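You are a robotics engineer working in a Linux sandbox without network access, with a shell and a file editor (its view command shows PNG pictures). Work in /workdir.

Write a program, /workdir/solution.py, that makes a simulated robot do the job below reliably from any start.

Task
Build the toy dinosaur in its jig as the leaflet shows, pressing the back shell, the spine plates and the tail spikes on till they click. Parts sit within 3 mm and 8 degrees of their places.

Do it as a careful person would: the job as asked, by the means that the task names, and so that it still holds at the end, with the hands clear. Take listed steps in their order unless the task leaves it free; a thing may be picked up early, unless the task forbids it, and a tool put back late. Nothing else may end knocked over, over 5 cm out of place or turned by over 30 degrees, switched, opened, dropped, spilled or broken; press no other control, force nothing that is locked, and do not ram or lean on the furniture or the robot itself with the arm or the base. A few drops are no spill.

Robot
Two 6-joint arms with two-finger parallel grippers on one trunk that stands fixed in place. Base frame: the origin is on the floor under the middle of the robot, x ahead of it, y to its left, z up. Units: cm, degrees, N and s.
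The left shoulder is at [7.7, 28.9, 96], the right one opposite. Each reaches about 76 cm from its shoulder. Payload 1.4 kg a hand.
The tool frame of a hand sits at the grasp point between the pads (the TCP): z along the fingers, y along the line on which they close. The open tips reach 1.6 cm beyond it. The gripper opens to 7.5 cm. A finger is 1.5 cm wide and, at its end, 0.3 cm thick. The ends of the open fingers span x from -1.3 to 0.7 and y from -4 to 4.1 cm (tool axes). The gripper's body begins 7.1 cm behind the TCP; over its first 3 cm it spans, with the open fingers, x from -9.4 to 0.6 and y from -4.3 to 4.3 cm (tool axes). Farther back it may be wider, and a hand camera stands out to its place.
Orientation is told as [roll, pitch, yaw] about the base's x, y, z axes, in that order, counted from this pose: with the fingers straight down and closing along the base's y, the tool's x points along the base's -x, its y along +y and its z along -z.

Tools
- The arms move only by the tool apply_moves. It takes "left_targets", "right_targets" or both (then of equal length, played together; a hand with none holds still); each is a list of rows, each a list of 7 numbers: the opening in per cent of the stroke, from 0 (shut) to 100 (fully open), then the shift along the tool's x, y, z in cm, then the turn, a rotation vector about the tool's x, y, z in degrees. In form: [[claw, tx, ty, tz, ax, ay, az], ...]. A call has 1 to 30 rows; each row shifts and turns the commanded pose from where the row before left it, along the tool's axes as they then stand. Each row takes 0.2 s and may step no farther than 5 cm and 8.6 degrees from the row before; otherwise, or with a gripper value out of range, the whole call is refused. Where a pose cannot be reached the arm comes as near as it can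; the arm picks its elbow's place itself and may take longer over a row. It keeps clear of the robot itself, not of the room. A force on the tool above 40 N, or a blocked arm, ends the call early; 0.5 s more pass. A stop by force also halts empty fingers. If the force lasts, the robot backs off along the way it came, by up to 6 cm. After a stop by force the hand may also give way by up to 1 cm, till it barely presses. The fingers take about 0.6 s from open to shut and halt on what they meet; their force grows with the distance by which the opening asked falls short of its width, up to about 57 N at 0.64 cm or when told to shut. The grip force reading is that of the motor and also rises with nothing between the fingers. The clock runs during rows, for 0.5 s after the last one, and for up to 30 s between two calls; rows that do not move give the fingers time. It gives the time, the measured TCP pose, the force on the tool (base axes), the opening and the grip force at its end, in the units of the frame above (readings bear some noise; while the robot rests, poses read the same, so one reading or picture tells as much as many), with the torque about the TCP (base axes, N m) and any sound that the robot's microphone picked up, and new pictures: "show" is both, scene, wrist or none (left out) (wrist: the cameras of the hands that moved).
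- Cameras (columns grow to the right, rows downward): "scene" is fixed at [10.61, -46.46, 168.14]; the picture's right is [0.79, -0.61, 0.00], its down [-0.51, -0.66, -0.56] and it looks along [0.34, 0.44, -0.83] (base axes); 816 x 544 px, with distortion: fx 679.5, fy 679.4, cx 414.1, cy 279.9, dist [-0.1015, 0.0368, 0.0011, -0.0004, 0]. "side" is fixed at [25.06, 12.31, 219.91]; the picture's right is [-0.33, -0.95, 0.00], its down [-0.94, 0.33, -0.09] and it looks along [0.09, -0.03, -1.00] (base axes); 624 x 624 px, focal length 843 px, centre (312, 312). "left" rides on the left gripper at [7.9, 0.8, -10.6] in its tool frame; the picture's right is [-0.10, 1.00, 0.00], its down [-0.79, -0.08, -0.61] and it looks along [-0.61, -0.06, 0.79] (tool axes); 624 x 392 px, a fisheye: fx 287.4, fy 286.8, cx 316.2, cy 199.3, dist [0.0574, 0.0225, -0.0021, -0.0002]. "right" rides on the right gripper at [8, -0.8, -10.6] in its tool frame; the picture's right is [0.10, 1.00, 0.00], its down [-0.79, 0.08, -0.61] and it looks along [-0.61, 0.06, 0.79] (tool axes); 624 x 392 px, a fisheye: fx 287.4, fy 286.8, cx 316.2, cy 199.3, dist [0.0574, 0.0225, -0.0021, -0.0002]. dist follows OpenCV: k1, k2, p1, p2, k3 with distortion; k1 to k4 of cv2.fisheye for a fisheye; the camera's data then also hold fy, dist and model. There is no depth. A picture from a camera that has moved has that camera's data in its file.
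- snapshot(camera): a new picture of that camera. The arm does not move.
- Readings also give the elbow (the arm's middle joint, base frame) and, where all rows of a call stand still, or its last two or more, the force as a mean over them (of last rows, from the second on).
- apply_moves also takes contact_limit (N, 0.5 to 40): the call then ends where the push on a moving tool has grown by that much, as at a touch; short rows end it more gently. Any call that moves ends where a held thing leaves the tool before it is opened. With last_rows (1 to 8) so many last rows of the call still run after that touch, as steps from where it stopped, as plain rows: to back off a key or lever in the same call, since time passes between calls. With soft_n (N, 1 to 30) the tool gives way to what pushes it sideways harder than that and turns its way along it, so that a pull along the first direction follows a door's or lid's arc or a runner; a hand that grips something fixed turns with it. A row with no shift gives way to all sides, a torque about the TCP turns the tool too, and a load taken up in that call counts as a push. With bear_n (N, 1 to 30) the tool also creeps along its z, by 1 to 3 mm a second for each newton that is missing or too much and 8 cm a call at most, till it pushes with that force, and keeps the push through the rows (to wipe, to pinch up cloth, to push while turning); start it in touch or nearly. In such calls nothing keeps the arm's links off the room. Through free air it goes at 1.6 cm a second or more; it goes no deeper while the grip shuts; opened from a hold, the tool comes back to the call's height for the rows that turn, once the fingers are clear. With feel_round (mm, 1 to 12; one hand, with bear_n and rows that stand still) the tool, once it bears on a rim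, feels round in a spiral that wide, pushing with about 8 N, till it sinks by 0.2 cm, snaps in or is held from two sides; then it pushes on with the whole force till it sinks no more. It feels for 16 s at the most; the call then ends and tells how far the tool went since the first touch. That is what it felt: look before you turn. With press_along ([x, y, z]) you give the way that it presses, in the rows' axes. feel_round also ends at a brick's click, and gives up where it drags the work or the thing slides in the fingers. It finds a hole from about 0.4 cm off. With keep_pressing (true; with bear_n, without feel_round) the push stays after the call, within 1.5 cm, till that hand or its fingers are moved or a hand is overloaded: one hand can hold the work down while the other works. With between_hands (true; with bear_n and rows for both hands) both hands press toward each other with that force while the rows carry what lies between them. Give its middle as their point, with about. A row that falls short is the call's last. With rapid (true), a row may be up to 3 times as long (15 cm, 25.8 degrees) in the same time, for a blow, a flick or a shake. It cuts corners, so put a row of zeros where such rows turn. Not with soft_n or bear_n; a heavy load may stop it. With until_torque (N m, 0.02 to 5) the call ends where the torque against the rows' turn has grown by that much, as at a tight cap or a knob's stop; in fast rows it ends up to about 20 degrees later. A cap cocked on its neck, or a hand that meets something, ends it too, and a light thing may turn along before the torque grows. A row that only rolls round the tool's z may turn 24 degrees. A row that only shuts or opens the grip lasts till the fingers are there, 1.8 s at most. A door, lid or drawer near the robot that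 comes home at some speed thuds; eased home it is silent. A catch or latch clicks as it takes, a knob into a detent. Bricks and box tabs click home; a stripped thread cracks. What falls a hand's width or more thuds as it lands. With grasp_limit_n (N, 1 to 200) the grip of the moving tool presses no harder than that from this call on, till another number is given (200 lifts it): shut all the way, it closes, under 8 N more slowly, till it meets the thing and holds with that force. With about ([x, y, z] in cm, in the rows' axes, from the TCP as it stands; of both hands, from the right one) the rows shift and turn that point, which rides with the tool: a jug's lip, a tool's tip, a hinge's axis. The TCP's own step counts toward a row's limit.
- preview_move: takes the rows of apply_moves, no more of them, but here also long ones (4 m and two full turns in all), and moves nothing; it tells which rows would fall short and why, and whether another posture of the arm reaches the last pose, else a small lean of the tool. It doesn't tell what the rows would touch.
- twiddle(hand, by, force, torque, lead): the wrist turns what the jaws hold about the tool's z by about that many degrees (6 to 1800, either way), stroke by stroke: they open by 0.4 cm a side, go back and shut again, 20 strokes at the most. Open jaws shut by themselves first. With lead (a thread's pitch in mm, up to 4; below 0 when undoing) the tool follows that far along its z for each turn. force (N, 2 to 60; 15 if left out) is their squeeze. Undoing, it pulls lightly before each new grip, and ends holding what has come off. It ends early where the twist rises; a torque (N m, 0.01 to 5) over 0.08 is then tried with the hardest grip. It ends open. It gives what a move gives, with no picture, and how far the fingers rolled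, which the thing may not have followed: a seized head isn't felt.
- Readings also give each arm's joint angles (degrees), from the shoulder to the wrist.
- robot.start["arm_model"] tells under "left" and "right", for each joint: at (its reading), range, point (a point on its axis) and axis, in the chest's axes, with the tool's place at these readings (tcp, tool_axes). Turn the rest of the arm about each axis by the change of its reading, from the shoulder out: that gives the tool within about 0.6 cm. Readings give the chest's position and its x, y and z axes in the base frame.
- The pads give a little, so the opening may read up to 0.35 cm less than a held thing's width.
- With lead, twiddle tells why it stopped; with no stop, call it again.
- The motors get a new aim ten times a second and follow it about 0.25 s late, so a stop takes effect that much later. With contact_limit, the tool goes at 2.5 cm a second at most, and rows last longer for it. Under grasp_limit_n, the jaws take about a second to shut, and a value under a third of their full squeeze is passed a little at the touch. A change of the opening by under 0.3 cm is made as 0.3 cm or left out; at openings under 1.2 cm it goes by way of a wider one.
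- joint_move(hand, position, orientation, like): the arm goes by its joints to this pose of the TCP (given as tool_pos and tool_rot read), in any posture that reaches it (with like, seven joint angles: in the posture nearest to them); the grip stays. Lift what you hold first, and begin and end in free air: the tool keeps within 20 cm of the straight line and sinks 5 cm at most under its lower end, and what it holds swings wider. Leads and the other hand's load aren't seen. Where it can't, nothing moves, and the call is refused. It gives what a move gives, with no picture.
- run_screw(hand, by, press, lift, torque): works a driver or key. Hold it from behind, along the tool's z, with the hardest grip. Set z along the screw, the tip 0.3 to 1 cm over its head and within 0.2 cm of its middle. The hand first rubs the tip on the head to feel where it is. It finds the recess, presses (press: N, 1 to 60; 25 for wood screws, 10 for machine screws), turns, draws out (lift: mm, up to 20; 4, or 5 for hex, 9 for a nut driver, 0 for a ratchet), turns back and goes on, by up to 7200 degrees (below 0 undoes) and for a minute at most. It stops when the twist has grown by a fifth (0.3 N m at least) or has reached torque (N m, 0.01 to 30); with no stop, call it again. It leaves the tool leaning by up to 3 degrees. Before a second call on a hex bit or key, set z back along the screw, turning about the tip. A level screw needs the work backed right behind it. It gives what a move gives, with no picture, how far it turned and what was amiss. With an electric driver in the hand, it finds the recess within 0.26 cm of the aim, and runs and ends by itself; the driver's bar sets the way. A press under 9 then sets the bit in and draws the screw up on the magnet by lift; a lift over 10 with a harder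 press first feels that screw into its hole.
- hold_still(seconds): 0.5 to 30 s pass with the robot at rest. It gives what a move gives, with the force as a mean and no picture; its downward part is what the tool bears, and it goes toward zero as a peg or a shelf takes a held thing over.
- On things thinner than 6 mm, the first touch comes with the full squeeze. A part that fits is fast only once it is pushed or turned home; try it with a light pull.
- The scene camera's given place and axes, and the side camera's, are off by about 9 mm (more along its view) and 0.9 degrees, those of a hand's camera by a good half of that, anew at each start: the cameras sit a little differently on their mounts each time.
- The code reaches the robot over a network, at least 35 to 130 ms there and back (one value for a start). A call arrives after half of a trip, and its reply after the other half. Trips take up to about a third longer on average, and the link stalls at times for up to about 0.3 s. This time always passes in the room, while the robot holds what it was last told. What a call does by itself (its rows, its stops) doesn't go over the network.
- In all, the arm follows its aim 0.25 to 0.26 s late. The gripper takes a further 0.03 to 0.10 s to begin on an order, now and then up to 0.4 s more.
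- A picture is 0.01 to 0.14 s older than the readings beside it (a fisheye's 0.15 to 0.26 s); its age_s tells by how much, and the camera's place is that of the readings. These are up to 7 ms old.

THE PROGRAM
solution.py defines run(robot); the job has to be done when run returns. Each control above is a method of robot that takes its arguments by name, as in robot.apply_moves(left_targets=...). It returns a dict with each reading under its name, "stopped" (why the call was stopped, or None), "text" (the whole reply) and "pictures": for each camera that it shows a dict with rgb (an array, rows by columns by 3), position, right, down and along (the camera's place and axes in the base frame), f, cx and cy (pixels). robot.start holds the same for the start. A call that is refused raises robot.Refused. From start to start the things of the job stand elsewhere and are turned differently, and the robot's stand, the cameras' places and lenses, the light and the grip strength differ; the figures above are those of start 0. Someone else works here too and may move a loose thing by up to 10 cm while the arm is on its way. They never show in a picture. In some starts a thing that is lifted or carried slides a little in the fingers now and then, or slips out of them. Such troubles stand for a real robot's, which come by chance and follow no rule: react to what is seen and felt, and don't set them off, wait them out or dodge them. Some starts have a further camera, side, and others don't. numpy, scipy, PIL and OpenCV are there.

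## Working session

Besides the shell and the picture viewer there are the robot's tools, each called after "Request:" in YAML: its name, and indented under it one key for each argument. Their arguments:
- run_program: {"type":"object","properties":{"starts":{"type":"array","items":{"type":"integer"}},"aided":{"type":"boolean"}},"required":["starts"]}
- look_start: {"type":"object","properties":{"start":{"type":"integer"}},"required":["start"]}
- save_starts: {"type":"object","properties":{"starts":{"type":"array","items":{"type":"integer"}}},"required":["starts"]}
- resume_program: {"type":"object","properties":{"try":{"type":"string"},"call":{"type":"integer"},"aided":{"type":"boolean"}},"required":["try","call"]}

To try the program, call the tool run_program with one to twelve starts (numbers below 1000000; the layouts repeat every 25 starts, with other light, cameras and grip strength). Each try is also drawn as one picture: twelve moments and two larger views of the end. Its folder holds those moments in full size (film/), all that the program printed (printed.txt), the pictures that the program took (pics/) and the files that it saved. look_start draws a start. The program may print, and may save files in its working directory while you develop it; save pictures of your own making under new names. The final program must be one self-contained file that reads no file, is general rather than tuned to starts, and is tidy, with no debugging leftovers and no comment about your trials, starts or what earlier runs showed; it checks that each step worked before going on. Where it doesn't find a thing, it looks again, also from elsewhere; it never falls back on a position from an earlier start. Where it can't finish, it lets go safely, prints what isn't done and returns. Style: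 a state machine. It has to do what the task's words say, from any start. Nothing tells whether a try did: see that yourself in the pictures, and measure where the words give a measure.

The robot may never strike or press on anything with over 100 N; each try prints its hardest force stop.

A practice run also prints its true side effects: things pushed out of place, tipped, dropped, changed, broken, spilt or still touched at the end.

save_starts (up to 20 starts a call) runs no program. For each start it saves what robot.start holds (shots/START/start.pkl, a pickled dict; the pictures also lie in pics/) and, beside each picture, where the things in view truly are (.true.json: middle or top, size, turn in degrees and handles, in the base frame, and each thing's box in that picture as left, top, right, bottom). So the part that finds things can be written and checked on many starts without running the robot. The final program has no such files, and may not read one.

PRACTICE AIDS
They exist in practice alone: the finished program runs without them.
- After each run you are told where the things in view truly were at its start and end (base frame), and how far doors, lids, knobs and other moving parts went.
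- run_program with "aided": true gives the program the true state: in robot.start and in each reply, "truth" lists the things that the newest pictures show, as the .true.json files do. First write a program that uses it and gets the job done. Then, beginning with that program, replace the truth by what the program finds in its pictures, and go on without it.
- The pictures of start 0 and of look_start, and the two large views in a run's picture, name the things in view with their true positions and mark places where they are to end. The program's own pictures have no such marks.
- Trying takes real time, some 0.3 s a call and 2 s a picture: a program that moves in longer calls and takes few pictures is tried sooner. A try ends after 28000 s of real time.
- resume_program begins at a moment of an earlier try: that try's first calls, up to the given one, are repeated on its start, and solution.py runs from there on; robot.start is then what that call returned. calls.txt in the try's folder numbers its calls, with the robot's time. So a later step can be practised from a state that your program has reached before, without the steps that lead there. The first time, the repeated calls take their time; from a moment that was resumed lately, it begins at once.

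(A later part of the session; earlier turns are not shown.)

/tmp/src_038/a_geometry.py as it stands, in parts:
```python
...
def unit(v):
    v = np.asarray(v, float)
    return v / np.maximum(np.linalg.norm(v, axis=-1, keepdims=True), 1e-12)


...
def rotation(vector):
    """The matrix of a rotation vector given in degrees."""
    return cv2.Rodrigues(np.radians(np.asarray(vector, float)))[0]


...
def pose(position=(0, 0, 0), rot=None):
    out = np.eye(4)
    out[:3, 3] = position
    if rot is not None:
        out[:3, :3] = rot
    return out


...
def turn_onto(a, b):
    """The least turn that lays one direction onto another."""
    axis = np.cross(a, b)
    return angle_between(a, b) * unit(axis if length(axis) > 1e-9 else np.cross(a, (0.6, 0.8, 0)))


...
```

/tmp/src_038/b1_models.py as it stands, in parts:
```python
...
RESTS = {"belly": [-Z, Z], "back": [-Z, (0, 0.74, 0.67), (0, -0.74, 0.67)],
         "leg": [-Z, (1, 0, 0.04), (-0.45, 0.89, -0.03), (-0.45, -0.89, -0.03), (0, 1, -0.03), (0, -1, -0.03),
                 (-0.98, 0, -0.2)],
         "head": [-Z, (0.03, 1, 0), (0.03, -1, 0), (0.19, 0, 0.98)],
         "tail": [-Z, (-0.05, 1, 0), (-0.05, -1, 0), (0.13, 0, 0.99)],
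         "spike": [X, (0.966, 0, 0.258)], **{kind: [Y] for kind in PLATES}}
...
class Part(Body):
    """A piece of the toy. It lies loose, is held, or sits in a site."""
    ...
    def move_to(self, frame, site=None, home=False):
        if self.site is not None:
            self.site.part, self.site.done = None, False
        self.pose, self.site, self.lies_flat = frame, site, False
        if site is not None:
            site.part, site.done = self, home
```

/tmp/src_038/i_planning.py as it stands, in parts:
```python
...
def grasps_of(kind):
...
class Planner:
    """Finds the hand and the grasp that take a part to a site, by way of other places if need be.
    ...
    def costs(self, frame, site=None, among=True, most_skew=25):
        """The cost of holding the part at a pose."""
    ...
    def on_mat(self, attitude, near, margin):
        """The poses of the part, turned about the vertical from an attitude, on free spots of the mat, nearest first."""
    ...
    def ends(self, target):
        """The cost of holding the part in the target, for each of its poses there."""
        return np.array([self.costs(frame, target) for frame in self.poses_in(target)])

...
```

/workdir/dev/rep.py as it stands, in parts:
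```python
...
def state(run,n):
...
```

```bash
cd /workdir && cat src/g_scene.py src/h_finding.py && cat ex/exp10.py ex/exp7.py ex/zlog.py
```

```text
# ---------------------------------------------------------------- the scene

ROUND_ABOUT = np.array([0 * X, -X, Y, X, -Y])


def neutral_balance(rgb):
    """The colour cast of a picture, judged by its nearly grey parts."""
    rgb = rgb[::3, ::3].reshape(-1, 3).astype(float)
    colours, cast = chroma(rgb[(rgb.mean(1) > 90) & (rgb.mean(1) < 235)]), np.zeros(2)
    for radius in (0.2, 0.12, 0.07, 0.05):
        near = np.linalg.norm(colours - cast, axis=1) < radius
        if near.sum() > 50:
            cast = np.median(colours[near], 0)
    return cast


def rough_jig_position(pictures, bench):
    """Where the jig's origin lies in the base frame, roughly, by the colours of mat and jig."""
    cell, height = 0.5, 72.8
    ground = flat(np.mgrid[0:90:cell, -95:95:cell].reshape(2, -1).T, height)
    patch = flat(np.mgrid[-22:22:cell, -54:46:cell].reshape(2, -1).T, 0)
    painted = first_hit(bench, 500 * Z, unit(patch - 500 * Z))[1].reshape(88, 200)
    score = 0
    for picture in pictures:
        view = View(picture, camera_pose(picture), neutral_balance(picture["rgb"]))
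        pixels = view.project(ground).reshape(180, 380, 2)
        colours = view.sample(pixels)
        seen = view.contains(pixels) & (colours.mean(2) > 70)
        for paint, weight in ((MAT, 1), (BLUE, 3)):
            match = ((paint_match(colours, paint) - 0.3) * seen).astype(np.float32)
            score += weight * cv2.matchTemplate(match, (painted == paint) - np.float32(0.3), cv2.TM_CCORR)
    x, y = np.unravel_index(np.argmax(score), score.shape)
    return np.array([x * cell + 22, y * cell - 95 + 54, height])


def leaflet_pose(views):
    """The pose that puts the leaflet's dark picture, seen from above, where the views show it."""
    def on_page(*rows):
        spots = np.vstack([np.linspace(*row) for row in rows])
        return np.c_[0.5 * spots[:, 1], -spots[:, 0], 0.866 * spots[:, 1]]

    dark = on_page(((1.5, 2.8), (18.7, 2.8), 8), ((1.5, 7.5), (18.7, 7.5), 8), ((-16.8, 5.9), (-4.5, 2.6), 5),
                   ((1.4, 4), (1.4, 6.5), 3), ((18.8, 4), (18.8, 6.5), 3))
    light = on_page(((1.5, 1.8), (18.7, 1.8), 8), ((1.5, 8.5), (18.7, 8.5), 8), ((-16.8, 4.4), (-6, 1.8), 5),
                    ((0.4, 4), (0.4, 6.5), 3), ((19.8, 4), (19.8, 6.5), 3))
    shades = [np.where(v.open_pixels, np.log(v.image.mean(2) + 10), np.nan).astype(np.float32) for v in views]
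    best = np.array([22.0, 0, 0])
    for span in ((9, 14, 12), (1, 1.2, 2)):
        tries = best + np.array(list(itertools.product(*map(np.linspace, -np.array(span), span, (25, 31, 11)))))
        frames = np.array([pose((x, y, TABLE_Z), rotation(Z * yaw)) for x, y, yaw in tries])
        score = 0
        for view, shade in zip(views, shades):
            a, b = (cv2.remap(shade, view.project(carry(frames, points)).astype(np.float32), None,
                              cv2.INTER_NEAREST, borderValue=np.nan) for points in (light, dark))
            score += np.nansum(np.clip(a - b, -0.5, 0.5), axis=1)
        best = tries[np.argmax(score)]
    return frames[np.argmax(score)] if score.max() > 12 else None


class Scene:
    """What is known of the table and the things on it."""

    def __init__(self):
        self.bench = make_bench()
        self.leaflet = Body(make_leaflet((4.5, 6, 0)), pose((20, -2, TABLE_Z)), "leaflet")
        self.fixtures = [self.leaflet, WALL, TRAY]
        self.parts, self.last_seen = [], []
        self.flops = []  # (arm, pose of its tool) where something has gone wrong
        self.steps = make_steps()
        self.sites = [*itertools.chain(*self.steps), *make_rack_slots()]

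    def bodies(self, *without):
        return [*self.bench, *self.fixtures, *(part for part in self.parts if part not in without)]

    def missing(self):
        return [kind for kind, count in COUNTS.items() if sum(part.name == kind for part in self.parts) < count]

    def overlaps(self, part):
        skin = carry(part.pose, part.shape.skin)
        return any(other.shape.clearance(carry(inverse(other.pose), skin), 0).min() < -0.35
                   for other in self.bodies(part) if other is not self.bench[1])

    def ground(self, points):
        """The height of the table or the bench under each point."""
        eye = 2000 * Z
        rays = unit(np.atleast_2d(points) - eye)
        return np.maximum(eye[2] + rays[:, 2] * first_hit(self.bench, eye, rays)[0], TABLE_Z).round(1)

    def resting(self, part, downs=None):
        """The nearest poses in which a part lies flat, one for each level under it."""
        down = max((part.pose[:3, :3] @ unit(d) for d in downs or RESTS[part.name]), key=lambda d: -d[2])
        frame = twisted(part.pose, np.r_[0, 0, 0, turn_onto(down, -Z)], part.centre)
        skin, bottom = carry(frame, part.shape.skin), carry(frame, part.shape.corners)[:, 2].min()
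        return [shifted(frame, Z * (h - bottom)) for h in np.unique(self.ground(skin[skin[:, 2] < bottom + 0.5]))]

    def nearest_rest(self, part, downs=None):
        return min(self.resting(part, downs), key=lambda frame: length(twist_between(frame, part.pose, part.pivot)[:3]))

    def seems_flat(self, part):
        """Whether a loose part is near a flat pose; it has to be nearer where it might lean on a step."""
        rest = self.nearest_rest(part)
        skin, twist = carry(rest, part.shape.skin), twist_between(part.pose, rest, part.pivot)
        steps = np.ptp(self.ground(skin[skin[:, 2] < skin[:, 2].min() + 1.2])) > 0
        return abs(twist[2]) < 0.3 and length(twist[3:]) < (3.5 if steps else 9)

    def measure(self, part, views, reaches=(8, 4), most=150):
        """Fits a loose part to the views. Returns how well they bear that out."""
        pairs, bodies, rests = [(v, part) for v in views if v.faces(part)], self.bodies(), self.resting(part)
        part.prior = (blend(rests[0], rests[-1], 0.5), stiffness([1, 1, 0.5 if len(rests) > 1 else 0.2], [5, 5, 15]))
        outlines = fit(pairs, [part], bodies, reaches, most)
        part.lies_flat = self.seems_flat(part)
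        if part.lies_flat:
            part.prior = (self.nearest_rest(part), stiffness([1, 1, 0.015], [0.4, 0.4, 15]))
            outlines = fit(pairs, [part], bodies, (5, 3), most)
        return support(outlines)

    def locate(self, view, bodies):
        """Fits the view to the bench. Returns how well the picture bears that out."""
        pairs, start = [(view, body) for body in self.bench], view.pose
        spread = np.sqrt(np.diag(np.linalg.inv(view.prior[1])))
        if spread.max() < 0.5:
            quality = support(fit(pairs, [view], bodies, (8, 4)))
            if quality > 0.45:
                return quality
        lost = spread[:3].max() > 1.2
        for shift in ROUND_ABOUT if lost else ROUND_ABOUT[:1]:
            view.pose = shifted(start, 3 * shift)
            pan_onto(view, self.bench, bodies, 20 if shift.any() else 50)
            quality = (least_support if lost else support)(fit(pairs, [view], bodies, (20, 10, 5, 4)))
            if quality > 0.45:
                break
        return quality

    def expectation(self, part, view):
        """The prior of a part's pose. Its height and tilt follow from what it rests on; a low view can't tell its range."""
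        if part.site is not None:
            return part.site.pose if part.name in ("spike", *PLATES) else part.site.ideal, stiffness(*PLAY[part.name])
        if part.lies_flat:
            sight = unit(part.centre - view.eye)
            spread = [0.4 * sight[2] ** 2 + 0.01, 0.4, 0.015]
            return self.nearest_rest(part), stiffness(spread, [0.4, 0.4, 5], rotation(Z * heading(sight)))
        return part.pose, stiffness([0.3, 0.3, 0.08], 3)

    def track(self, part, view, bodies):
        """Fits a known part, with all that is fast on it, to a view. It may have slid in its place, or rolled."""
        starts, fits, reaches = [part.pose], [], (10, 5)
        part.lies_flat = part.site is None and (part.lies_flat or self.seems_flat(part))
        if part.name == "spike" and part.lies_flat:
            rests = [self.nearest_rest(part, [down]) for down in RESTS[part.name]]
            starts += [rest @ pose(Y * roll) for rest in rests for roll in (0, -0.6, 0.6)]
        if part.site is not None:
            starts, reaches = [shifted(self.expectation(part, view)[0], Y * slide) for slide in (0, -0.2, 0.2)], (6, 4)
        pairs, bias = [(view, other) for other in self.parts if other.root is part], 0.08 * (part.site is None)
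        for part.pose in starts:
            part.prior = self.expectation(part, view)
            fits.append((support(fit(pairs, [part], bodies, reaches)), part.pose, part.prior))
        part.quality, part.pose, part.prior = max(fits, key=lambda found: found[0] + bias * (found is fits[0]))

    def refine(self, view, parts, bodies):
        """Fits these parts, those that they sit on, and the view itself."""
        hosts = [part.site.host.part for part in parts if part.root is part and part.site and part.site.host]
        before = {part.root: part.root.pose for part in (*hosts, *parts)}
        for part in before:
            self.track(part, view, bodies)
            if part.quality < 0.35:
                part.pose = before[part]
        seen = [part for part in before if part.quality >= 0.35]
        if seen:
            pairs = [(view, body) for body in self.bench + [part for part in self.parts if part.root in seen]]
            view.quality = support(fit(pairs, [view, *seen], bodies, (4, 3)))
        return before  # dev

    def has_moved(self, part, view, motion):
        """Whether a part, with all that is fast on it, fits a view better if it has moved like this."""
        before, pairs = part.pose, [(view, other) for other in self.parts if other.root is part]
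        part.pose = motion @ before
        part.prior = (part.pose, stiffness([0.4, 0.4, 0.25], 6))
        quality = support(fit(pairs, [part], self.bodies(), (12, 6, 4)))
        note('  lifted? %.2f %.2f' % (part.quality, quality), show(twist_between(before, part.pose, part.pivot)))  # dev
        moved = quality > part.quality + 0.05 and part.centre[2] > carry(before, part.shape.centre)[2] + 0.4
        part.pose = before
        return moved

    def look(self, arm, *parts):
        """Takes a picture, and corrects by it the poses of the hand and of these parts."""
        view, bodies = arm.view(), self.bodies() + gripper(arm.partner.pose, arm.partner.width)
        view.quality = self.locate(view, bodies)
        self.before = {part: part.pose for part in self.parts}  # dev
        self.refine(view, parts, bodies)
        prior = arm.pose  # dev
        if view.quality > 0.45:
            arm.calibration.learn(view.pose @ inverse(arm.mount), view.covariance)
        view.pose = arm.pose @ arm.mount
        belief(self, arm)  # dev
        note(' look#%d %.2f' % (pictures(), view.quality), show(twist_between(prior, arm.pose)), *('| %s %.2f %s' % (p.name, p.quality, show(twist_between(f, p.pose, p.pivot))) for p, f in self.before.items() if p in parts and p.root is p or p.root is p and p is not arm.held and np.abs(p.pose - f).max() > 1e-6))  # dev
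        return view

    def forget(self, part):
        self.last_seen.append(part.centre * [1, 1, 0])
        part.move_to(part.pose)
        self.parts.remove(part)

    def is_gone(self, view, part):
        """Whether a view plainly shows that a part is not where it was."""
        pixels = np.argwhere(cv2.erode(view.covered_by([part]), np.ones((3, 3))) & view.open_pixels)[:, ::-1]
        if len(pixels) < 60 or unit(view.eye - part.centre)[2] < 0.35:
            return False
        pixels = pixels[::len(pixels) // 200 + 1]
        free = first_hit([part, *self.bodies(part), *view.screens], view.eye, view.rays(pixels))[2] == 0
        return free.mean() > 0.7 and paint_match(view.sample(pixels[None, free])[0], part.paint).mean() < 0.2

    def review(self, view, *without):
        """Forgets the loose parts that have been moved. Returns whether there were any."""
        gone = [part for part in self.parts
                if part not in without and not part.fixed and view.faces(part, 35) and self.is_gone(view, part)]
        for part in gone:
            note('GONE', part.name, part.centre)  # dev
            self.forget(part)
        return bool(gone)

    def balance_colours(self, arm, view):
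        """Sets a camera's colour balance by the mat in one of its pictures."""
        points = flat(np.mgrid[-16:15:1.5, -46:38:1.5].reshape(2, -1).T)
        pixels = view.project(points)
        seen = view.contains(pixels) & (first_hit(self.bench + view.blockers, view.eye, unit(points - view.eye))[1] == MAT)
        arm.balance = arm.balance + np.median(chroma(view.sample(pixels[None, seen])[0]), 0) - MAT_CHROMA


# ---------------------------------------------------------------- finding parts

class Search:
    """Explains the coloured patches in some views by the parts that are still missing."""

    def __init__(self, scene, views):
        self.scene, self.views = scene, views
        self.backdrops = {view: self.backdrop(view) for view in views}
        self.evidence = functools.cache(self.evidence)

    def backdrop(self, view):
        """Masks of where a view shows the table's working area, the white things on it, and the mat."""
        rays = view.rays(np.mgrid[1:view.size[0]:3, 1:view.size[1]:3].T.reshape(-1, 2))
        _, paint, which = first_hit([self.scene.leaflet, *self.scene.bench], view.eye, rays)
        x, y, _ = (view.eye + rays * (2 - view.eye[2]) / np.minimum(rays[:, 2:], -1e-3)).T
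        x0, x1, y0, y1 = TABLE_EDGES
        masks = (x < x0) | (x > x1) | (y < y0) | (y > y1) | (which == 0), paint == WHITE, paint == MAT
        away, white, mat = (cv2.dilate(cv2.resize(np.uint8(mask).reshape(-1, (view.size[0] + 1) // 3), tuple(view.size)),
                                       np.ones((5, 5))) > 0 for mask in masks)
        return view.open_pixels & ~away, white, mat

    def evidence(self, view, paint):
        """Per pixel: 1 if it shows the paint and no known part does, -1 if surely not, else 0."""
        area, white, mat = self.backdrops[view]
        shows = view.paints == paint
        if paint == CREAM:
            shows |= (view.paints == GLARE) & mat & ~white
        shows = cv2.morphologyEx(np.uint8(shows), cv2.MORPH_OPEN, np.ones((3, 3))) > 0
        parts = [part for part in self.scene.parts if part.pose is not None and view.faces(part, 200)]
        known = cv2.dilate(view.covered_by([part for part in parts if part.paint == paint]), np.ones((5, 5))) > 0
        hidden = white | (view.covered_by(parts) > 0) | (view.paints == GLARE)
        if paint == CREAM:
            hidden |= mat & (view.paints != MAT)
        return np.select([~area | known, shows, hidden], [0, 1, 0], -1).astype(np.float32)

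    def patches(self, paint, least_area):
        """(view, pixel, area in square cm) of the unexplained patches of a paint, the plainest first."""
        found = []
        for view in self.views:
            evidence = self.evidence(view, paint)
            count, labels, stats, middles = cv2.connectedComponentsWithStats(np.uint8(evidence > 0))
            cut = np.bincount(labels[cv2.erode(np.abs(evidence), np.ones((3, 3))) == 0], minlength=count)
            for size, middle, cut_off in list(zip(stats[:, 4], middles, cut))[1:]:
                distance = length(view.on_level(middle, 1) - view.eye)
                area = size * (distance / view.focal[0]) ** 2
                if size > 25 and distance < 50 and least_area < area < 160:
                    found.append((distance * (1 + 0.5 * cut_off / size ** 0.5), view, middle, area))
        return [patch[1:] for patch in sorted(found, key=lambda patch: patch[0])]

    def guesses(self, view, pixel, kind):
        """(score, pose) of a part's resting poses whose silhouette best fits a patch."""
        shape, ground = SHAPES[kind], self.scene.ground(view.on_level(pixel, 1))[0]
        zoom = min(1, 16 * length(view.on_level(pixel, 1) - view.eye) / (shape.radius * view.focal[0]))
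        warp = np.c_[np.eye(2) * zoom, 36 - pixel * zoom]
        evidence = cv2.warpAffine(cv2.GaussianBlur(self.evidence(view, shape.paints[0]), (0, 0), 0.4 / zoom), warp, (73, 73))
        found = []
        for down in RESTS[kind]:
            lying = turned(turn_onto(down, -Z)) @ pose(-shape.centre)
            height = ground - carry(lying, shape.corners)[:, 2].min()
            frames = np.array([turned(Z * yaw) @ lying for yaw in range(0, 360, 15)])
            silhouettes = (view.project(carry(frames, shape.corners) + view.on_level(pixel, height)) - pixel) * zoom + 23
            for frame, corners in zip(frames, silhouettes):
                inside = fill_silhouette(np.zeros((47, 47), np.float32), shape, corners)
                template = 1.7 * inside - 0.7 * cv2.dilate(inside, np.ones((5, 5)))
                _, score, _, spot = cv2.minMaxLoc(cv2.matchTemplate(evidence, template, cv2.TM_CCORR))
                centre = view.on_level(pixel + (np.array(spot) - 13) / zoom, height)
                found.append((score / np.abs(template).sum(), shifted(frame, centre)))
        return found

    def agreement(self, part):
        """How far the part's silhouette shows its paint in all the views, from -1 to 1."""
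        total = weight = 0
        for view in self.views:
            if view.faces(part):
                inside = self.evidence(view, part.paint)[cv2.erode(view.covered_by([part]), np.ones((3, 3))) > 0]
                total, weight = total + inside.sum(), weight + np.abs(inside).sum() + 0.05 * len(inside)
        return total / max(weight, 20)

    def candidates(self, view, pixel, kinds):
        """(score, part) for the likeliest explanations of a patch."""
        tried, found = [], []
        ranked = sorted(((score, kind, frame) for kind in kinds for score, frame in self.guesses(view, pixel, kind)),
                        key=lambda guess: -guess[0])
        for score, kind, frame in ranked:
            if score < max(0.25, ranked[0][0] - 0.15) or len(found) == 8:
                break
            if not any(kind == other and mismatch(kind, frame, done)[1] < 25 for other, done in tried):
                tried.append((kind, frame))
                part = Part(kind, frame)
                self.scene.measure(part, [view], (8, 4))
                quality = self.scene.measure(part, self.views, (10, 5))
                found.append((min(quality + 0.2, 1) * self.agreement(part) + 0.3 * (quality - 0.8), part))
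        return found

    def seated(self):
        """Adds the parts that stand in a site, as the plates do in their rack."""
        for site in self.scene.sites:
            parts = [Part(kind, site.pose) for kind in self.scene.missing() if site.takes(kind)]
            part = max(parts, key=self.agreement, default=None)
            if part is not None and self.agreement(part) > 0.6:
                part.move_to(site.pose, site)
                self.scene.parts.append(part)
                self.evidence.cache_clear()

    def run(self):
        """Adds the parts that are found to the scene, the surest first, and returns the loose ones."""
        self.seated()
        added, studied = [], {}
        for bar, paint in itertools.product((0.75, 0.6, 0.4), (GREEN, TEAL, YELLOW, ORANGE, RED, CREAM)):
            while kinds := [kind for kind in self.scene.missing() if SHAPES[kind].paints[0] == paint]:
                part = self.best(kinds, bar, studied)
                if part is None:
                    break
                self.scene.parts.append(part)
                self.evidence.cache_clear()
                added.append(part)
        return added

    def best(self, kinds, bar, studied):
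        """A part of one of these kinds that explains some patch with a score over the bar."""
        for view, pixel, area in self.patches(SHAPES[kinds[0]].paints[0], 0.4):
            fitting = [kind for kind in kinds if 0.12 < area / SHAPES[kind].radius ** 2 < 6]
            key = view, *pixel, *fitting
            if key not in studied:
                studied[key] = self.candidates(view, pixel, fitting) if fitting else []
            for score, part in sorted(studied[key], key=lambda candidate: -candidate[0]):
                if score > bar and self.agreement(part) > bar and not self.scene.overlaps(part):
                    part.score = score; part.rivals = [(p.name, round(s, 2)) for s, p in studied[key] if p is not part and (p.name != part.name or mismatch(p.name, p.pose, part.pose)[1] > 20)]  # dev
                    return part
        return None


LIMIT = 1500
def hack(b, n):
    sc = b.scene
    part = [p for p in sc.parts if p.name == 'spike' and not p.fixed][0]
    arm = b.arms[1]; hand = b.hands[arm]
    def tilt(p): return np.degrees(np.arcsin(p.pose[2, 2]))
    def cycle(up, press, gz=0.82, label=''):
        before = tilt(part)
        gs = [Grasp(shifted(g.frame, Z * (gz - 0.82)), g.width) for g in grasps_of('spike') if abs(g.frame[2, 2]) < 0.14 and g.penalty < 1]
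        pl = Planner(sc, b.arms, part, gs)
        c = pl.costs(part.pose); c[0] = np.inf
        g = pl.move(c, None, part.pose).grasp
        hand.take(part, g)
        ax = part.pose[:3, 2]
        goal = rotation(Z * heading(ax)) @ rotation(-Y * up) @ X
        frame = twisted(part.pose, np.r_[0, 0, 0, turn_onto(ax, goal)], part.centre)
        frame = shifted(frame, np.array([9.5, -14, 0]) - carry(frame, part.shape.centre) * [1, 1, 0])
        frame = shifted(frame, -Z * carry(frame, part.shape.corners)[:, 2].min())
        above = lambda h: shifted(frame, Z * h) @ inverse(arm.grasp)
        hand.approach(above(3)); sc.look(arm)
        hand.slide(above(1.0), 1.5); hand.lower(above(0), 0.3)
        if press:
            hand.touch_down(np.zeros(3), 0.3)
            if press > 1: arm.grip(0, grasp_limit_n=2); arm.grip(0, grasp_limit_n=2)
            z = twist_between(above(0), arm.pose)[2]
            arm.held = None; part.move_to(frame); arm.grip(2.1, grasp_limit_n=200); hand.relax(); hand.rise(0.6); hand.rise(2.6)
        else:
            z = twist_between(above(0), arm.pose)[2]
            hand.let_go(frame)
        part.lies_flat = True
        hand.study(part)
        print('from %.0f up %d press %d gz %.2f z %.2f -> %.0f q %.2f' % (before, up, press, gz, z, tilt(part), part.quality), REC.n, flush=True)
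    for up, press, gz in [(0, 0, .82), (0, 1, .82), (4, 0, .82), (4, 1, .82), (0, 2, .82), (8, 0, .82), (0, 1, .4), (0, 0, .4), (4, 1, .82), (0, 1, .82), (0, 2, .4)]:
        try:
            if tilt(part) > -7: cycle(-14, 0)
            cycle(up, press, gz)
        except Mishap as e:
            print('mishap', e); break
    raise RuntimeError('done')


LIMIT = 3200


# ---- development harness (not part of the final program)
import pickle, time, traceback, os, glob, io
np.set_printoptions(precision=2, suppress=True, linewidth=200)
_run = run
class Recorder:
    def __init__(self, robot):
        self.robot, self.start, self.Refused = robot, robot.start, robot.Refused
        self.file = open('replies.pkl', 'wb'); self.n = 0; self.pics = 0; self.log = open('log.txt', 'w'); self.time = 0
        pickle.dump(robot.start, self.file)
    def __getattr__(self, name):
        def call(**kw):
            if self.n > globals().get('LIMIT', 4500): raise RuntimeError('call limit')
            try: reply = getattr(self.robot, name)(**kw)
            except self.Refused as e:
                pickle.dump((name, kw, str(e)), self.file); note('REFUSED', name, str(e)[:200]); raise
            self.n += 1; self.pics += len(reply.get('pictures', {})); self.time = reply.get('time')
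            slim = dict(reply); slim['pictures'] = {k: {a: (cv2.imencode('.png', b, [cv2.IMWRITE_PNG_COMPRESSION, 1])[1] if a == 'rgb' else b) for a, b in p.items()} for k, p in reply.get('pictures', {}).items()}
            pickle.dump((name, kw, slim), self.file); self.file.flush()
            if reply.get('stopped') or reply.get('heard') or 'out of reach' in reply['text']:
                note('  !', name, reply.get('stopped'), reply.get('heard'), reply['text'][:reply['text'].find('time:')][:260].replace('\n', ' '))
            return reply
        return call
def note(*words):
    print('%d %.0fs' % (REC.n, REC.time or 0), *words, file=REC.log, flush=True)
def pictures(): return REC.n
def show(t): return '[%s|%s]' % (' '.join('%.1f' % (10 * v) for v in t[:3]), ' '.join('%.1f' % v for v in t[3:]))
class Saver(pickle.Pickler):
    def persistent_id(self, o):
        if o is REC: return ('robot',)
        if isinstance(o, type) and globals().get(o.__name__) is o: return ('class', o.__name__)
        if isinstance(o, Shape):
            for k, v in SHAPES.items():
                if v is o: return ('shape', k)
        if isinstance(o, dict) and 'pictures' in o and 'text' in o: return ('reply', {k: v for k, v in o.items() if k != 'pictures'})
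class Loader(pickle.Unpickler):
    def persistent_load(self, p):
        return REC if p[0] == 'robot' else globals()[p[1]] if p[0] == 'class' else SHAPES[p[1]] if p[0] == 'shape' else p[1]
def checkpoint(builder, state):
    note('STATE', state.__name__, 'cpu %.0f' % time.process_time())
    if state.__name__ in ('prepare', 'survey'): return
    with open('states.pkl', 'ab') as f:
        b = io.BytesIO(); Saver(b).dump(builder); pickle.dump((REC.n, REC.time, state.__name__, b.getvalue()), f)
def saved(path):
    with open(path, 'rb') as f:
        while True:
            try: yield pickle.load(f)
            except EOFError: return
def run(robot):
    global REC
    REC = Recorder(robot); t0 = time.time()
    try:
        if robot.start['time'] > 0:
            REC.time = robot.start['time']
            for path in sorted(glob.glob('/workdir/runs/*/states.pkl'), key=os.path.getmtime)[::-1]:
                hit = [s for s in saved(path) if abs(s[1] - REC.time) < .06]
                if hit:
                    builder = Loader(io.BytesIO(hit[0][3])).load()
                    if any(np.abs(np.array(robot.start[a.side + '_joint angles'])[MOTORS] - a.angles).max() > 1 for a in builder.arms): continue
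                    for a in builder.arms: a.__dict__.setdefault('sounds', []); a.chain.__dict__.setdefault('usable', (np.maximum(a.chain.low + 0.5, [-180, -180, 21, -90, 10, -180]), a.chain.high - 0.5))
                    for p in builder.scene.parts:
                        if 'pose' in p.__dict__: p.own_pose = p.__dict__.pop('pose')
                    for h in builder.hands.values(): h.lead = np.zeros(3); h.trace = []
                    for s in builder.scene.sites: s.__dict__.setdefault('snaps', s.__dict__.get('clicks'))
                    builder.scene.__dict__.setdefault('flops', []); builder.__dict__.setdefault('may_press', True); builder.__dict__.setdefault('unchecked', False); builder.setbacks = 0; builder.move = builder.move if hit[0][2] in ('fetch', 'deliver') else None
                    if 'hack' in globals(): hack(builder, hit[0][0])
                    REC.n = hit[0][0]; builder.run(getattr(builder, hit[0][2])); break
            else: print('no checkpoint at', REC.time)
        else: _run(REC)
    except Exception: note(traceback.format_exc()); print(traceback.format_exc()[-200:])
    print('calls %d pics %d sim %.0f cpu %.0f wall %.0f' % (REC.n, REC.pics, REC.time or 0, time.process_time(), time.time() - t0))
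def belief(scene, arm):
    with open('beliefs.pkl', 'ab') as f:
        pickle.dump((REC.n, arm.side, arm.pose, [(p.name, p.pose, p is arm.held, p.site and p.site.name, bool(p.fixed)) for p in scene.parts]), f)
```

```bash
cd /workdir && grep -n -i "spike" src/b1_models.py src/c_fitting.py && grep -n -A14 "^RESTS" src/b1_models.py && grep -n -B1 -A12 "FINGER_LEVELS =" src/b1_models.py && grep -n "CLUB_HOLES\|PAD_EDGE =\|FINGERTIP =" src/*.py
```

```text
src/b1_models.py:167:def make_spike():
src/b1_models.py:185:          "tail": make_tail(), "spike": make_spike(), "small plate": make_plate(0.94, 1.89, YELLOW),
src/b1_models.py:187:COUNTS = {"belly": 1, "back": 1, "leg": 4, "head": 1, "tail": 1, "spike": 4,
src/b1_models.py:196:         "spike": [X, (0.966, 0, 0.258)], **{kind: [Y] for kind in PLATES}}
src/b1_models.py:201:    step = 15 if kind == "spike" else 360 if kind in ("leg", "head", "tail") else 180
src/b1_models.py:209:            angle_between(frame[:3, 2], other[:3, 2]) if kind == "spike" else turn)
191:RESTS = {"belly": [-Z, Z], "back": [-Z, (0, 0.74, 0.67), (0, -0.74, 0.67)],
192-         "leg": [-Z, (1, 0, 0.04), (-0.45, 0.89, -0.03), (-0.45, -0.89, -0.03), (0, 1, -0.03), (0, -1, -0.03),
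193-                 (-0.98, 0, -0.2)],
194-         "head": [-Z, (0.03, 1, 0), (0.03, -1, 0), (0.19, 0, 0.98)],
195-         "tail": [-Z, (-0.05, 1, 0), (-0.05, -1, 0), (0.13, 0, 0.99)],
196-         "spike": [X, (0.966, 0, 0.258)], **{kind: [Y] for kind in PLATES}}
197-
198-
199-def twins(kind):
200-    """The turns of a part about its own z that leave it looking the same."""
201-    step = 15 if kind == "spike" else 360 if kind in ("leg", "head", "tail") else 180
202-    return [turned(Z * angle) for angle in range(0, 360, step)]
203-
204-
205-def mismatch(kind, frame, other):
23-# Per level z of a finger: its back edge (x) and its inner and outer face (y).
24:FINGER_LEVELS = [(1.63, -0.42, 0, 0.36), (0.9, -1.05, 0, 0.47), (0.2, -1.62, 0, 0.58), (-0.52, -2.1, 0, 0.69),
25-                 (-2.33, -3.87, 0.14, 1.43), (-3.25, -4.7, 0.22, 1.8), (-4.15, -5.95, 0.3, 2.17),
26-                 (-5.9, -9.4, 0.45, 2.7)]
27-FINGERTIP, PAD_EDGE = FINGER_LEVELS[0][0], 0.75
28-FINGERS = [Shape(loft([box(back, 0.42, side * inner, side * outer, z, z)[::2]
29-                       for z, back, inner, outer in FINGER_LEVELS], DARK)) for side in (1, -1)]
30-PALM = Shape([(box(-9.4, 0.6, -4.4, 4.4, -11, -6.9), DARK), (box(-9, 0.8, -6.4, 6.4, -7, -5.6), DARK)])
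31-
32-
33-def gripper(tool, width):
34-    return [Body(FINGERS[0], tool @ pose(Y * width / 2), "finger"),
35-            Body(FINGERS[1], tool @ pose(-Y * width / 2), "finger"), Body(PALM, tool, "palm")]
36-
src/b1_models.py:27:FINGERTIP, PAD_EDGE = FINGER_LEVELS[0][0], 0.75
src/b1_models.py:157:                 [slot(*s) for s in TAIL_SLOTS] + [(circle(hole, 0.225), Z) for hole in CLUB_HOLES])
src/b1_models.py:183:CLUB_HOLES = [(x, y, 1.41) for y in (0.9, -0.9) for x in (8.11, 10.51)]
src/b2_leaflet.py:64:    spikes = [Site("tail spike", "spike", tail, hole, snaps=True) for hole in CLUB_HOLES]
```

```bash
cd /workdir && grep -h "PLAN\|MISHAP\|down \[" runs/038_start52/log.txt | sed -n '20,75p' | cut -c1-190
```

```text
834 937s PLAN small plate on the back right cost 7.7 from [  5.  -30.8   1.8] to small plate on the back [-0.  0.  0.]  [[0.0, 1.0, 0.0], [0.71, 0.0, -0.71], [-0.76, 0.0, 2.08]]
924 1030s PLAN medium plate on the back right cost 6.8 from [  5.  -25.8   2.1] to medium plate on the back [ 0.  0. -0.]  [[0.0, 1.0, 0.0], [0.61, 0.0, -0.79], [-0.68, 0.0, 2.15]]
946 1054s MISHAP the place is out of reach
952 1059s REPLAN cost 8.7 to small plate on the back [0. 0. 0.]
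1019 1126s PLAN medium plate on the back left cost 3.5 from [-0.2 -4.6  9.8] to medium plate on the back [0. 0. 0.]  [[0.0, -1.0, 0.0], [-0.71, 0.0, -0.71], [0.76, 0.0, 2.08]]
1120 1237s PLAN large plate on the back right cost 12.3 from [ 10.5 -30.8   2.3] to rack [0. 0. 0.]  [[1.0, 0.0, 0.0], [0.0, -0.38, -0.92], [0.0, 0.49, 2.56]]
1124 1250s MISHAP something has been moved
1136 1263s PLAN large plate on the back right cost 12.4 from [ 10.5 -30.8   2.3] to rack [0. 0. 0.]  [[1.0, 0.0, 0.0], [0.0, -0.38, -0.92], [0.0, 0.49, 2.56]]
1190 1323s PLAN large plate on the back right cost 4.8 from [  5.  -25.8   2.3] to large plate on the back [0. 0. 0.]  [[0.0, 1.0, 0.0], [0.61, 0.0, -0.79], [-0.68, 0.0, 2.15]]
1253 1384s PLAN medium plate on the back right cost 3.9 from [  5.  -40.8   2.1] to medium plate on the back [0. 0. 0.]  [[0.0, -1.0, 0.0], [-0.61, 0.0, -0.79], [0.68, 0.0, 2.15]]
1307 1445s PLAN small plate on the back right cost 2.2 from [  5.  -35.8   1.8] to small plate on the back [0. 0. 0.]  [[0.0, -1.0, 0.0], [-0.5, 0.0, -0.87], [0.58, 0.0, 2.19]]
1429 1580s PLAN small plate on the head right cost 24.9 from [ 10.5 -40.8   1.8] to small plate on the head [-0.  0.  0.]  [[1.0, 0.0, 0.0], [0.0, -0.79, -0.61], [0.0, 0.83, 2.15]]
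1515 1675s PLAN medium plate on the tail right cost 9.4 from [ 10.5 -35.8   2.1] to rack [0. 0. 0.]  [[1.0, 0.0, 0.0], [0.0, -0.38, -0.92], [0.0, 0.49, 2.32]]
1519 1687s MISHAP the medium plate is not where it should be
1524 1692s PLAN medium plate on the tail right cost 11.2 from [ 10.5 -35.8   2.1] to rack [0. 0. 0.]  [[1.0, 0.0, 0.0], [0.0, -0.71, -0.71], [0.0, 0.66, 2.51]]
1579 1741s PLAN medium plate on the tail right cost 1.8 from [  5.  -40.8   2.1] to medium plate on the tail [0. 0. 0.]  [[0.0, -1.0, 0.0], [-0.38, 0.0, -0.92], [0.47, 0.0, 2.19]]
1649 1812s PLAN small plate on the tail right cost 9.5 from [ 10.5 -25.8   1.8] to rack [0. 0. 0.]  [[1.0, 0.0, 0.0], [0.0, -0.38, -0.92], [0.0, 0.09, 2.39]]
1707 1877s PLAN small plate on the tail right cost 1.4 from [  5.  -35.7   1.8] to small plate on the tail [0. 0. 0.]  [[0.0, -1.0, 0.0], [-0.26, 0.0, -0.97], [0.35, 0.0, 2.17]]
1769 1940s PLAN tail spike right cost 13.6 from [-14.4 -36.9   0.6] to None [-13.5  -3.2   0.6]  [[0.0, -1.0, 0.0], [1.0, 0.0, 0.0], [-1.28, 0.0, 0.82]]
1801 2002s   down [0.6 0.8 -0.8|0.3 -0.2 0.2]
1807 2007s PLAN tail spike right cost 12.5 from [-12.8  -4.1   0.6] to tail spike [ 0. -0.  0.]  [[0.0, 1.0, 0.0], [0.87, 0.0, -0.5], [-1.11, 0.0, 1.56]]
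1835 2056s MISHAP the spike has slid in the fingers
1841 2061s REPLAN cost 15.6 to None [-10.   -8.8   0.6]
1858 2086s   down [0.9 0.0 0.7|0.1 -0.2 -0.0]
1865 2092s PLAN tail spike right cost 10.4 from [-10.5  -7.9   0.6] to tail spike [ 0. -0.  0.]  [[0.0, 1.0, 0.0], [0.87, 0.0, -0.5], [-1.11, 0.0, 1.56]]
1935 2174s PLAN tail spike right cost 14.0 from [-12.7 -21.9   0.6] to None [-13.  -21.    0.6]  [[0.0, 1.0, 0.0], [0.99, 0.0, 0.13], [-1.27, 0.0, 0.65]]
1966 2228s   down [-0.1 -0.6 -0.6|0.1 0.1 -0.2]
1973 2234s PLAN tail spike right cost 14.0 from [-13.  -19.8   0.6] to None [-12.5 -20.8   0.6]  [[0.0, 1.0, 0.0], [0.99, 0.0, 0.13], [-1.27, 0.0, 0.65]]
2006 2294s   down [0.4 -0.2 -1.3|0.2 0.0 -0.0]
2012 2299s PLAN tail spike right cost 14.0 from [-13.  -19.9   0.6] to None [-12.5 -20.8   0.6]  [[0.0, 1.0, 0.0], [0.99, 0.0, 0.13], [-1.27, 0.0, 0.65]]
2045 2359s   down [-1.1 -0.9 -1.3|0.1 0.2 0.0]
2052 2365s PLAN tail spike right cost 14.0 from [-13.3 -20.    0.6] to None [-12.5 -20.8   0.6]  [[0.0, 1.0, 0.0], [0.99, 0.0, 0.13], [-1.27, 0.0, 0.65]]
2088 2427s   down [1.4 0.6 -0.9|0.4 -0.1 -0.2]
2094 2432s PLAN tail spike right cost 14.0 from [-12.9 -19.7   0.6] to None [-12.5 -20.8   0.6]  [[0.0, 1.0, 0.0], [0.99, 0.0, 0.13], [-1.27, 0.0, 0.65]]
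2130 2493s   down [-0.1 -0.2 -1.1|0.4 0.2 -0.2]
2137 2499s PLAN tail spike right cost 14.0 from [-13.  -19.9   0.6] to None [-12.5 -20.8   0.6]  [[0.0, 1.0, 0.0], [0.99, 0.0, 0.13], [-1.27, 0.0, 0.65]]
2170 2558s   down [-0.8 -0.9 -1.2|-0.1 0.2 -0.0]
2177 2564s PLAN tail spike right cost 14.0 from [-13.1 -19.9   0.6] to None [-12.5 -20.8   0.6]  [[0.0, 1.0, 0.0], [0.99, 0.0, 0.13], [-1.27, 0.0, 0.65]]
2209 2624s   down [1.6 0.7 -1.3|0.3 -0.1 -0.0]
2216 2629s PLAN tail spike right cost 14.0 from [-12.8 -19.8   0.6] to None [-12.5 -20.8   0.6]  [[0.0, 1.0, 0.0], [0.99, 0.0, 0.13], [-1.27, 0.0, 0.65]]
2250 2690s   down [0.3 -0.1 -1.0|-0.0 -0.1 -0.1]
2256 2694s PLAN tail spike right cost 14.0 from [-13.  -19.9   0.6] to None [-12.5 -20.8   0.6]  [[0.0, 1.0, 0.0], [0.99, 0.0, 0.13], [-1.27, 0.0, 0.65]]
2293 2755s   down [-0.4 -0.4 -1.3|0.1 -0.0 0.0]
```

```bash
cd /workdir && grep -n "EDGES\|^BEAM\|^WALL\|^TRAY" src/b1_models.py | head; sed -n '/^def make_bench/,/^def make_leaflet/p' src/b1_models.py | head -50; for r in runs/038_start*; do echo $r $(grep -h "PLAN tail spike" $r/log.txt | grep "to tail spike" | sed -E 's/.*spike (left|right) cost ([0-9.]+).*\[\[0.0, (-?1).0, 0.0\], \[([-0-9.]+), 0.0, ([-0-9.]+)\].*/\1:\2:\3:\5/' | cut -c1-30); done; cat dev/t_sp.py dev/why.py
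```

```text
89:    mat = [(box(*MAT_EDGES, TABLE_Z, 0), MAT), (box(-17.04, -15.61, -45.78, -36.77, 0, 0.01), WHITE)]
174:MAT_EDGES = (-17.46, 15.42, -47.21, 38.73)
175:TABLE_EDGES = (-21, 45, -66, 54)
176:WALL = Body(Shape([(box(-70, 70, -80, -66, -5, 80), WHITE)]), np.eye(4), "wall")
177:TRAY = Body(Shape([(box(5.5, 50, 46.5, 110, 30, 48), DARK)]), np.eye(4), "tray")
178:BEAM = Shape([(box(-16.3, 16.3, -44, 44, 76.8, 85.6), DARK)])  # the robot's own, in its base frame
def make_bench():
    """Jig, mat and racks. The origin lies on the mat under the cradle; the head end is +y."""
    jig = [(box(-2.6, 2.6, -6.87, 6.87, 1, 3.8), WHITE), (box(-5.44, 5.44, -19.46, 15.96, 0, 1), BLUE),
           (box(-4.71, -3.3, 10.22, 14.23, 1, 1.01), WHITE), (box(-4.71, -3.3, -18.02, -14.01, 1, 1.01), WHITE)]
    jig_rims = [(rectangle(-2.6, 2.6, -6.87, 6.87, 3.8), Z)]
    for half, y0, y1 in ((1.65, 11.04, 13.51), (2.19, -17.99, -14.33)):
        jig.append((box(-half, half, y0, y1, 1, 4.2), WHITE))
        jig += [(box(side * half, side * (half - 0.35), y0, y1, 4.2, 4.69), WHITE) for side in (1, -1)]
        top = rectangle(0.35 - half, half - 0.35, y0, y1, 4.2)
        jig_rims += [(top[:2], Z), (top[2:4], Z)]
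    racks = [(3.5, 11.98, -42.75, -23.77), (-3, 0, -40.75, -24.76)]
    rack_rims = [(rectangle(*rack, 1.2), Z) for rack in racks]
    rack_rims += [(circle((-1.5, -38.76 + 4 * k, 1.2), 0.26), Z) for k in range(4)]
    mat = [(box(*MAT_EDGES, TABLE_Z, 0), MAT), (box(-17.04, -15.61, -45.78, -36.77, 0, 0.01), WHITE)]
    return [Body(Shape(jig, jig_rims), np.eye(4), "jig"), Body(Shape(mat), np.eye(4), "mat"),
            Body(Shape([(box(*rack, 0, 1.2), WHITE) for rack in racks], rack_rims), np.eye(4), "racks")]


def make_leaflet(leeway=(0, 0, 0)):
runs/038_start48
runs/038_start49 right:12.9:1:-0.5 right:13.2:1:-0.5 right:15.6:1:-0.5 right:25.1:1:-0.5 right:39.8:1:-0.5 right:60.9:1:-0.5 right:88.1:1:-0.5 right:120.8:1:-0.5 right:159.9:1:-0.5
runs/038_start50 right:9.9:1:-0.5 right:9.9:1:-0.5 right:10.1:1:-0.5 right:10.1:1:-0.5 right:10.2:-1:-0.5
runs/038_start51 right:12.1:1:-0.5 right:10.8:-1:-0.5 left:10.0:1:-0.5 right:9.2:1:-0.5 right:9.2:1:-0.5
runs/038_start52 right:12.5:1:-0.5 right:10.4:1:-0.5
runs/038_start53 right:9.4:1:-0.5 left:9.8:1:-0.5 left:9.1:1:-0.5 right:9.9:1:-0.5
runs/038_start54 right:11.2:1:-0.5 right:9.5:1:-0.5 right:9.5:1:-0.5 right:9.6:1:-0.5 left:14.0:-1:-0.5
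runs/038_start55 right:10.2:1:-0.5 right:10.2:1:-0.5 right:10.6:-1:-0.5 right:16.8:-1:-0.5 right:10.2:1:-0.5 right:10.1:1:-0.5
runs/038_start56 right:10.1:1:-0.5 right:9.9:1:-0.5 right:10.0:1:-0.5 right:10.6:1:-0.5
runs/038_start57
runs/038_start58 right:12.0:1:-0.5 right:12.0:1:-0.5 right:12.0:1:-0.5
runs/038_start59 right:11.5:1:-0.5 right:9.8:-1:-0.5 right:10.4:1:-0.5 left:12.0:1:-0.5
from rep import *
import time
run,n=sys.argv[1],int(sys.argv[2])
b=state(run,n); sc=b.scene; sc.flops=[]
p=[p for p in sc.parts if p.name=='spike' and not p.fixed][0]
tg=b.target
print(p.pose.round(2), tg.pose[:3,3])
pl=Planner(sc,b.arms,p,grasps_of('spike'))
t=time.time(); ends=pl.ends(tg); st=pl.costs(p.pose); print(time.time()-t)
for k,g in enumerate(pl.grasps):
    if np.isfinite(ends[:,:,k]).any() or np.isfinite(st[:,k]).any():
        print(k,g.frame[:3,1].round(1),g.frame[:3,2].round(2),'start',st[:,k].round(1),'end',ends[:,:,k].min(0).round(1),np.isfinite(ends[:,:,k]).sum())
from rep import *
def why(pl,arm,frame,grasp,site=None):
    tool=frame@grasp.frame
    lean=np.degrees(np.arccos(-tool[2,2])); skew=np.degrees(np.arcsin(abs(tool[2,1])-1e-9))
    out='lean %.0f skew %.0f camz %.1f'%(lean,skew,carry(tool,arm.mount[:3,3])[2])
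    ang,miss=arm.calibration.solve(tool)
    out+=' miss %.2f arm %.1f'%(miss,room_for_arm(arm,ang[None],pl.scene)[0])
    bodies=pl.scene.bodies(pl.part)+[Body(pl.part.shape,frame)]
    points,needs=hand_points(arm,grasp.opening)
    lifts = way_up(tool) * np.array([0, 0.6, 1.3, 2.2, 3.4, 5])[:, None, None]
    P=(carry(tool,points)+lifts+0.07*Z)
    N=np.tile(needs,6); Q=P.reshape(-1,3); L=np.tile(points,(6,1))
    g=Q[:,2]-TABLE_Z-N; k=g.argmin(); res=[('floor',g[k],L[k])]
    for b in bodies:
        g=b.shape.clearance(carry(inverse(b.pose),Q),3)-N; k=g.argmin(); res.append((getattr(b,'name',None),g[k],L[k]))
    res.sort(key=lambda r:r[1])
    return out+' '+'; '.join('%s %.2f %s'%(n,g,np.round(l,1)) for n,g,l in res[:2])
```

```bash
cd /workdir && cat > dev/t_sp3.py <<'E'
from rep import *
import time
run,n=sys.argv[1],int(sys.argv[2])
b=state(run,n); sc=b.scene; sc.flops=[]
p=[p for p in sc.parts if p.name=='spike' and not p.fixed][0]
gs=[g for g in grasps_of('spike') if g.frame[0,2]>0 and -0.7<g.frame[2,2]<-0.2]
pl=Planner(sc,b.arms,p,gs)
for g in gs: print(g.frame[:3,1].round(1),g.frame[:3,2].round(2),g.frame[:3,3].round(2))
tail=sc.steps[2][1]
for tg in sc.steps[-1]:
    if tg.part is None:
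        e=pl.ends(tg)
        print(tg.pose[:3,3].round(1), e.min(0).round(1).tolist(), np.isfinite(e).sum(0).tolist())
        part=Part('spike',tg.pose); part.move_to(tg.pose,tg,True); sc.parts.append(part)
for down in RESTS['spike']:
    fr=pl.on_mat(rotation(turn_onto(unit(down),-Z)),np.array([-5,-15,0]),1.0)[:360]
    c=np.array([pl.costs(f) for f in fr[::2]])
    print(down, c.min(0).round(1).tolist(), np.isfinite(c).sum(0).tolist())
E
cd dev; sed -n 1,25p rep.py; time python3 t_sp3.py 038_start52 1769
```

```text
from lib import *
def replies(run):
    f=open(glob.glob(f'/workdir/runs/{run}/replies.pkl')[0],'rb'); st=pickle.load(f); out=[]
    while True:
        try: out.append(pickle.load(f))
        except EOFError: return st,out
def picture(out,n):
    p=dict(list(out[n-1][2]['pictures'].values())[0]); p['rgb']=cv2.imdecode(p['rgb'],1); return p
def joint_history(run,side):
    st,out=replies(run); ch=Chain(st,side); cmd=None; H=[]
    for i,(name,kw,r) in enumerate(out):
        if isinstance(r,str): continue
        q=ch.solve(read_pose(r,side),np.array(r[side+'_joint angles'])[MOTORS])[0]
        if name=='joint_move' and kw['hand']==side:
            ro,pi,ya=kw['orientation']; cmd=pose(kw['position'],rotation(Z*ya)@rotation(Y*pi)@rotation(X*ro))@DOWN; n=1
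        elif side+'_targets' in kw and cmd is not None:
            n=0
            for row in kw[side+'_targets']: cmd=cmd@pose(row[1:4],rotation(row[4:])); n+=any(abs(v)>0 for v in row[1:])
        else: continue
        H.append((i+1,n,ch.solve(cmd,q)[0],q,r))
    return ch,H
import io
def state(run,n):
    class L(pickle.Unpickler):
        def persistent_load(s,p): return None if p[0]=='robot' else globals()[p[1]] if p[0]=='class' else SHAPES[p[1]] if p[0]=='shape' else p[1]
[0. 1. 0.] [ 0.97  0.   -0.26] [-1.24  0.    1.25]
[0. 1. 0.] [ 0.92  0.   -0.38] [-1.18  0.    1.42]
[0. 1. 0.] [ 0.87  0.   -0.5 ] [-1.11  0.    1.56]
[0. 1. 0.] [ 0.79  0.   -0.61] [-1.02  0.    1.69]
[ 0. -1.  0.] [ 0.97  0.   -0.26] [-1.24  0.    1.25]
[ 0. -1.  0.] [ 0.92  0.   -0.38] [-1.18  0.    1.42]
[ 0. -1.  0.] [ 0.87  0.   -0.5 ] [-1.11  0.    1.56]
[ 0. -1.  0.] [ 0.79  0.   -0.61] [-1.02  0.    1.69]
[  0.8 -14.9   5.6] [[inf, inf, 12.4, 11.5, inf, inf, inf, inf], [inf, inf, 7.9, 6.5, inf, inf, inf, 7.3]] [[0, 0, 4, 3, 0, 0, 0, 0], [0, 0, 10, 11, 0, 0, 0, 3]]
[  0.7 -17.3   5.6] [[inf, inf, 12.6, 12.8, inf, inf, inf, inf], [inf, inf, 8.2, 6.9, inf, inf, 8.7, 7.4]] [[0, 0, 2, 2, 0, 0, 0, 0], [0, 0, 8, 9, 0, 0, 1, 2]]
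[ -1.  -14.9   5.6] [[inf, inf, 10.8, 10.3, inf, inf, inf, inf], [inf, inf, 7.9, 6.8, inf, inf, 8.1, 6.8]] [[0, 0, 5, 4, 0, 0, 0, 0], [0, 0, 7, 7, 0, 0, 2, 2]]
[ -1.1 -17.3   5.6] [[inf, inf, 12.0, 10.8, inf, inf, inf, inf], [inf, inf, 9.4, 8.8, inf, inf, inf, inf]] [[0, 0, 2, 2, 0, 0, 0, 0], [0, 0, 5, 5, 0, 0, 0, 0]]
[1. 0. 0.] [[0.8, 1.6, 2.5, inf, 0.8, 1.6, 2.5, inf], [0.8, 1.6, 2.5, inf, 0.8, 1.6, 2.5, inf]] [[15, 13, 10, 0, 49, 48, 45, 0], [57, 56, 47, 0, 80, 79, 75, 0]]
(0.966, 0, 0.258) [[2.8, inf, inf, inf, 2.8, inf, inf, inf], [2.8, inf, inf, inf, 2.8, inf, inf, inf]] [[17, 0, 0, 0, 39, 0, 0, 0], [49, 0, 0, 0, 81, 0, 0, 0]]
real	0m8.795s
user	0m8.669s
sys	0m0.080s
```

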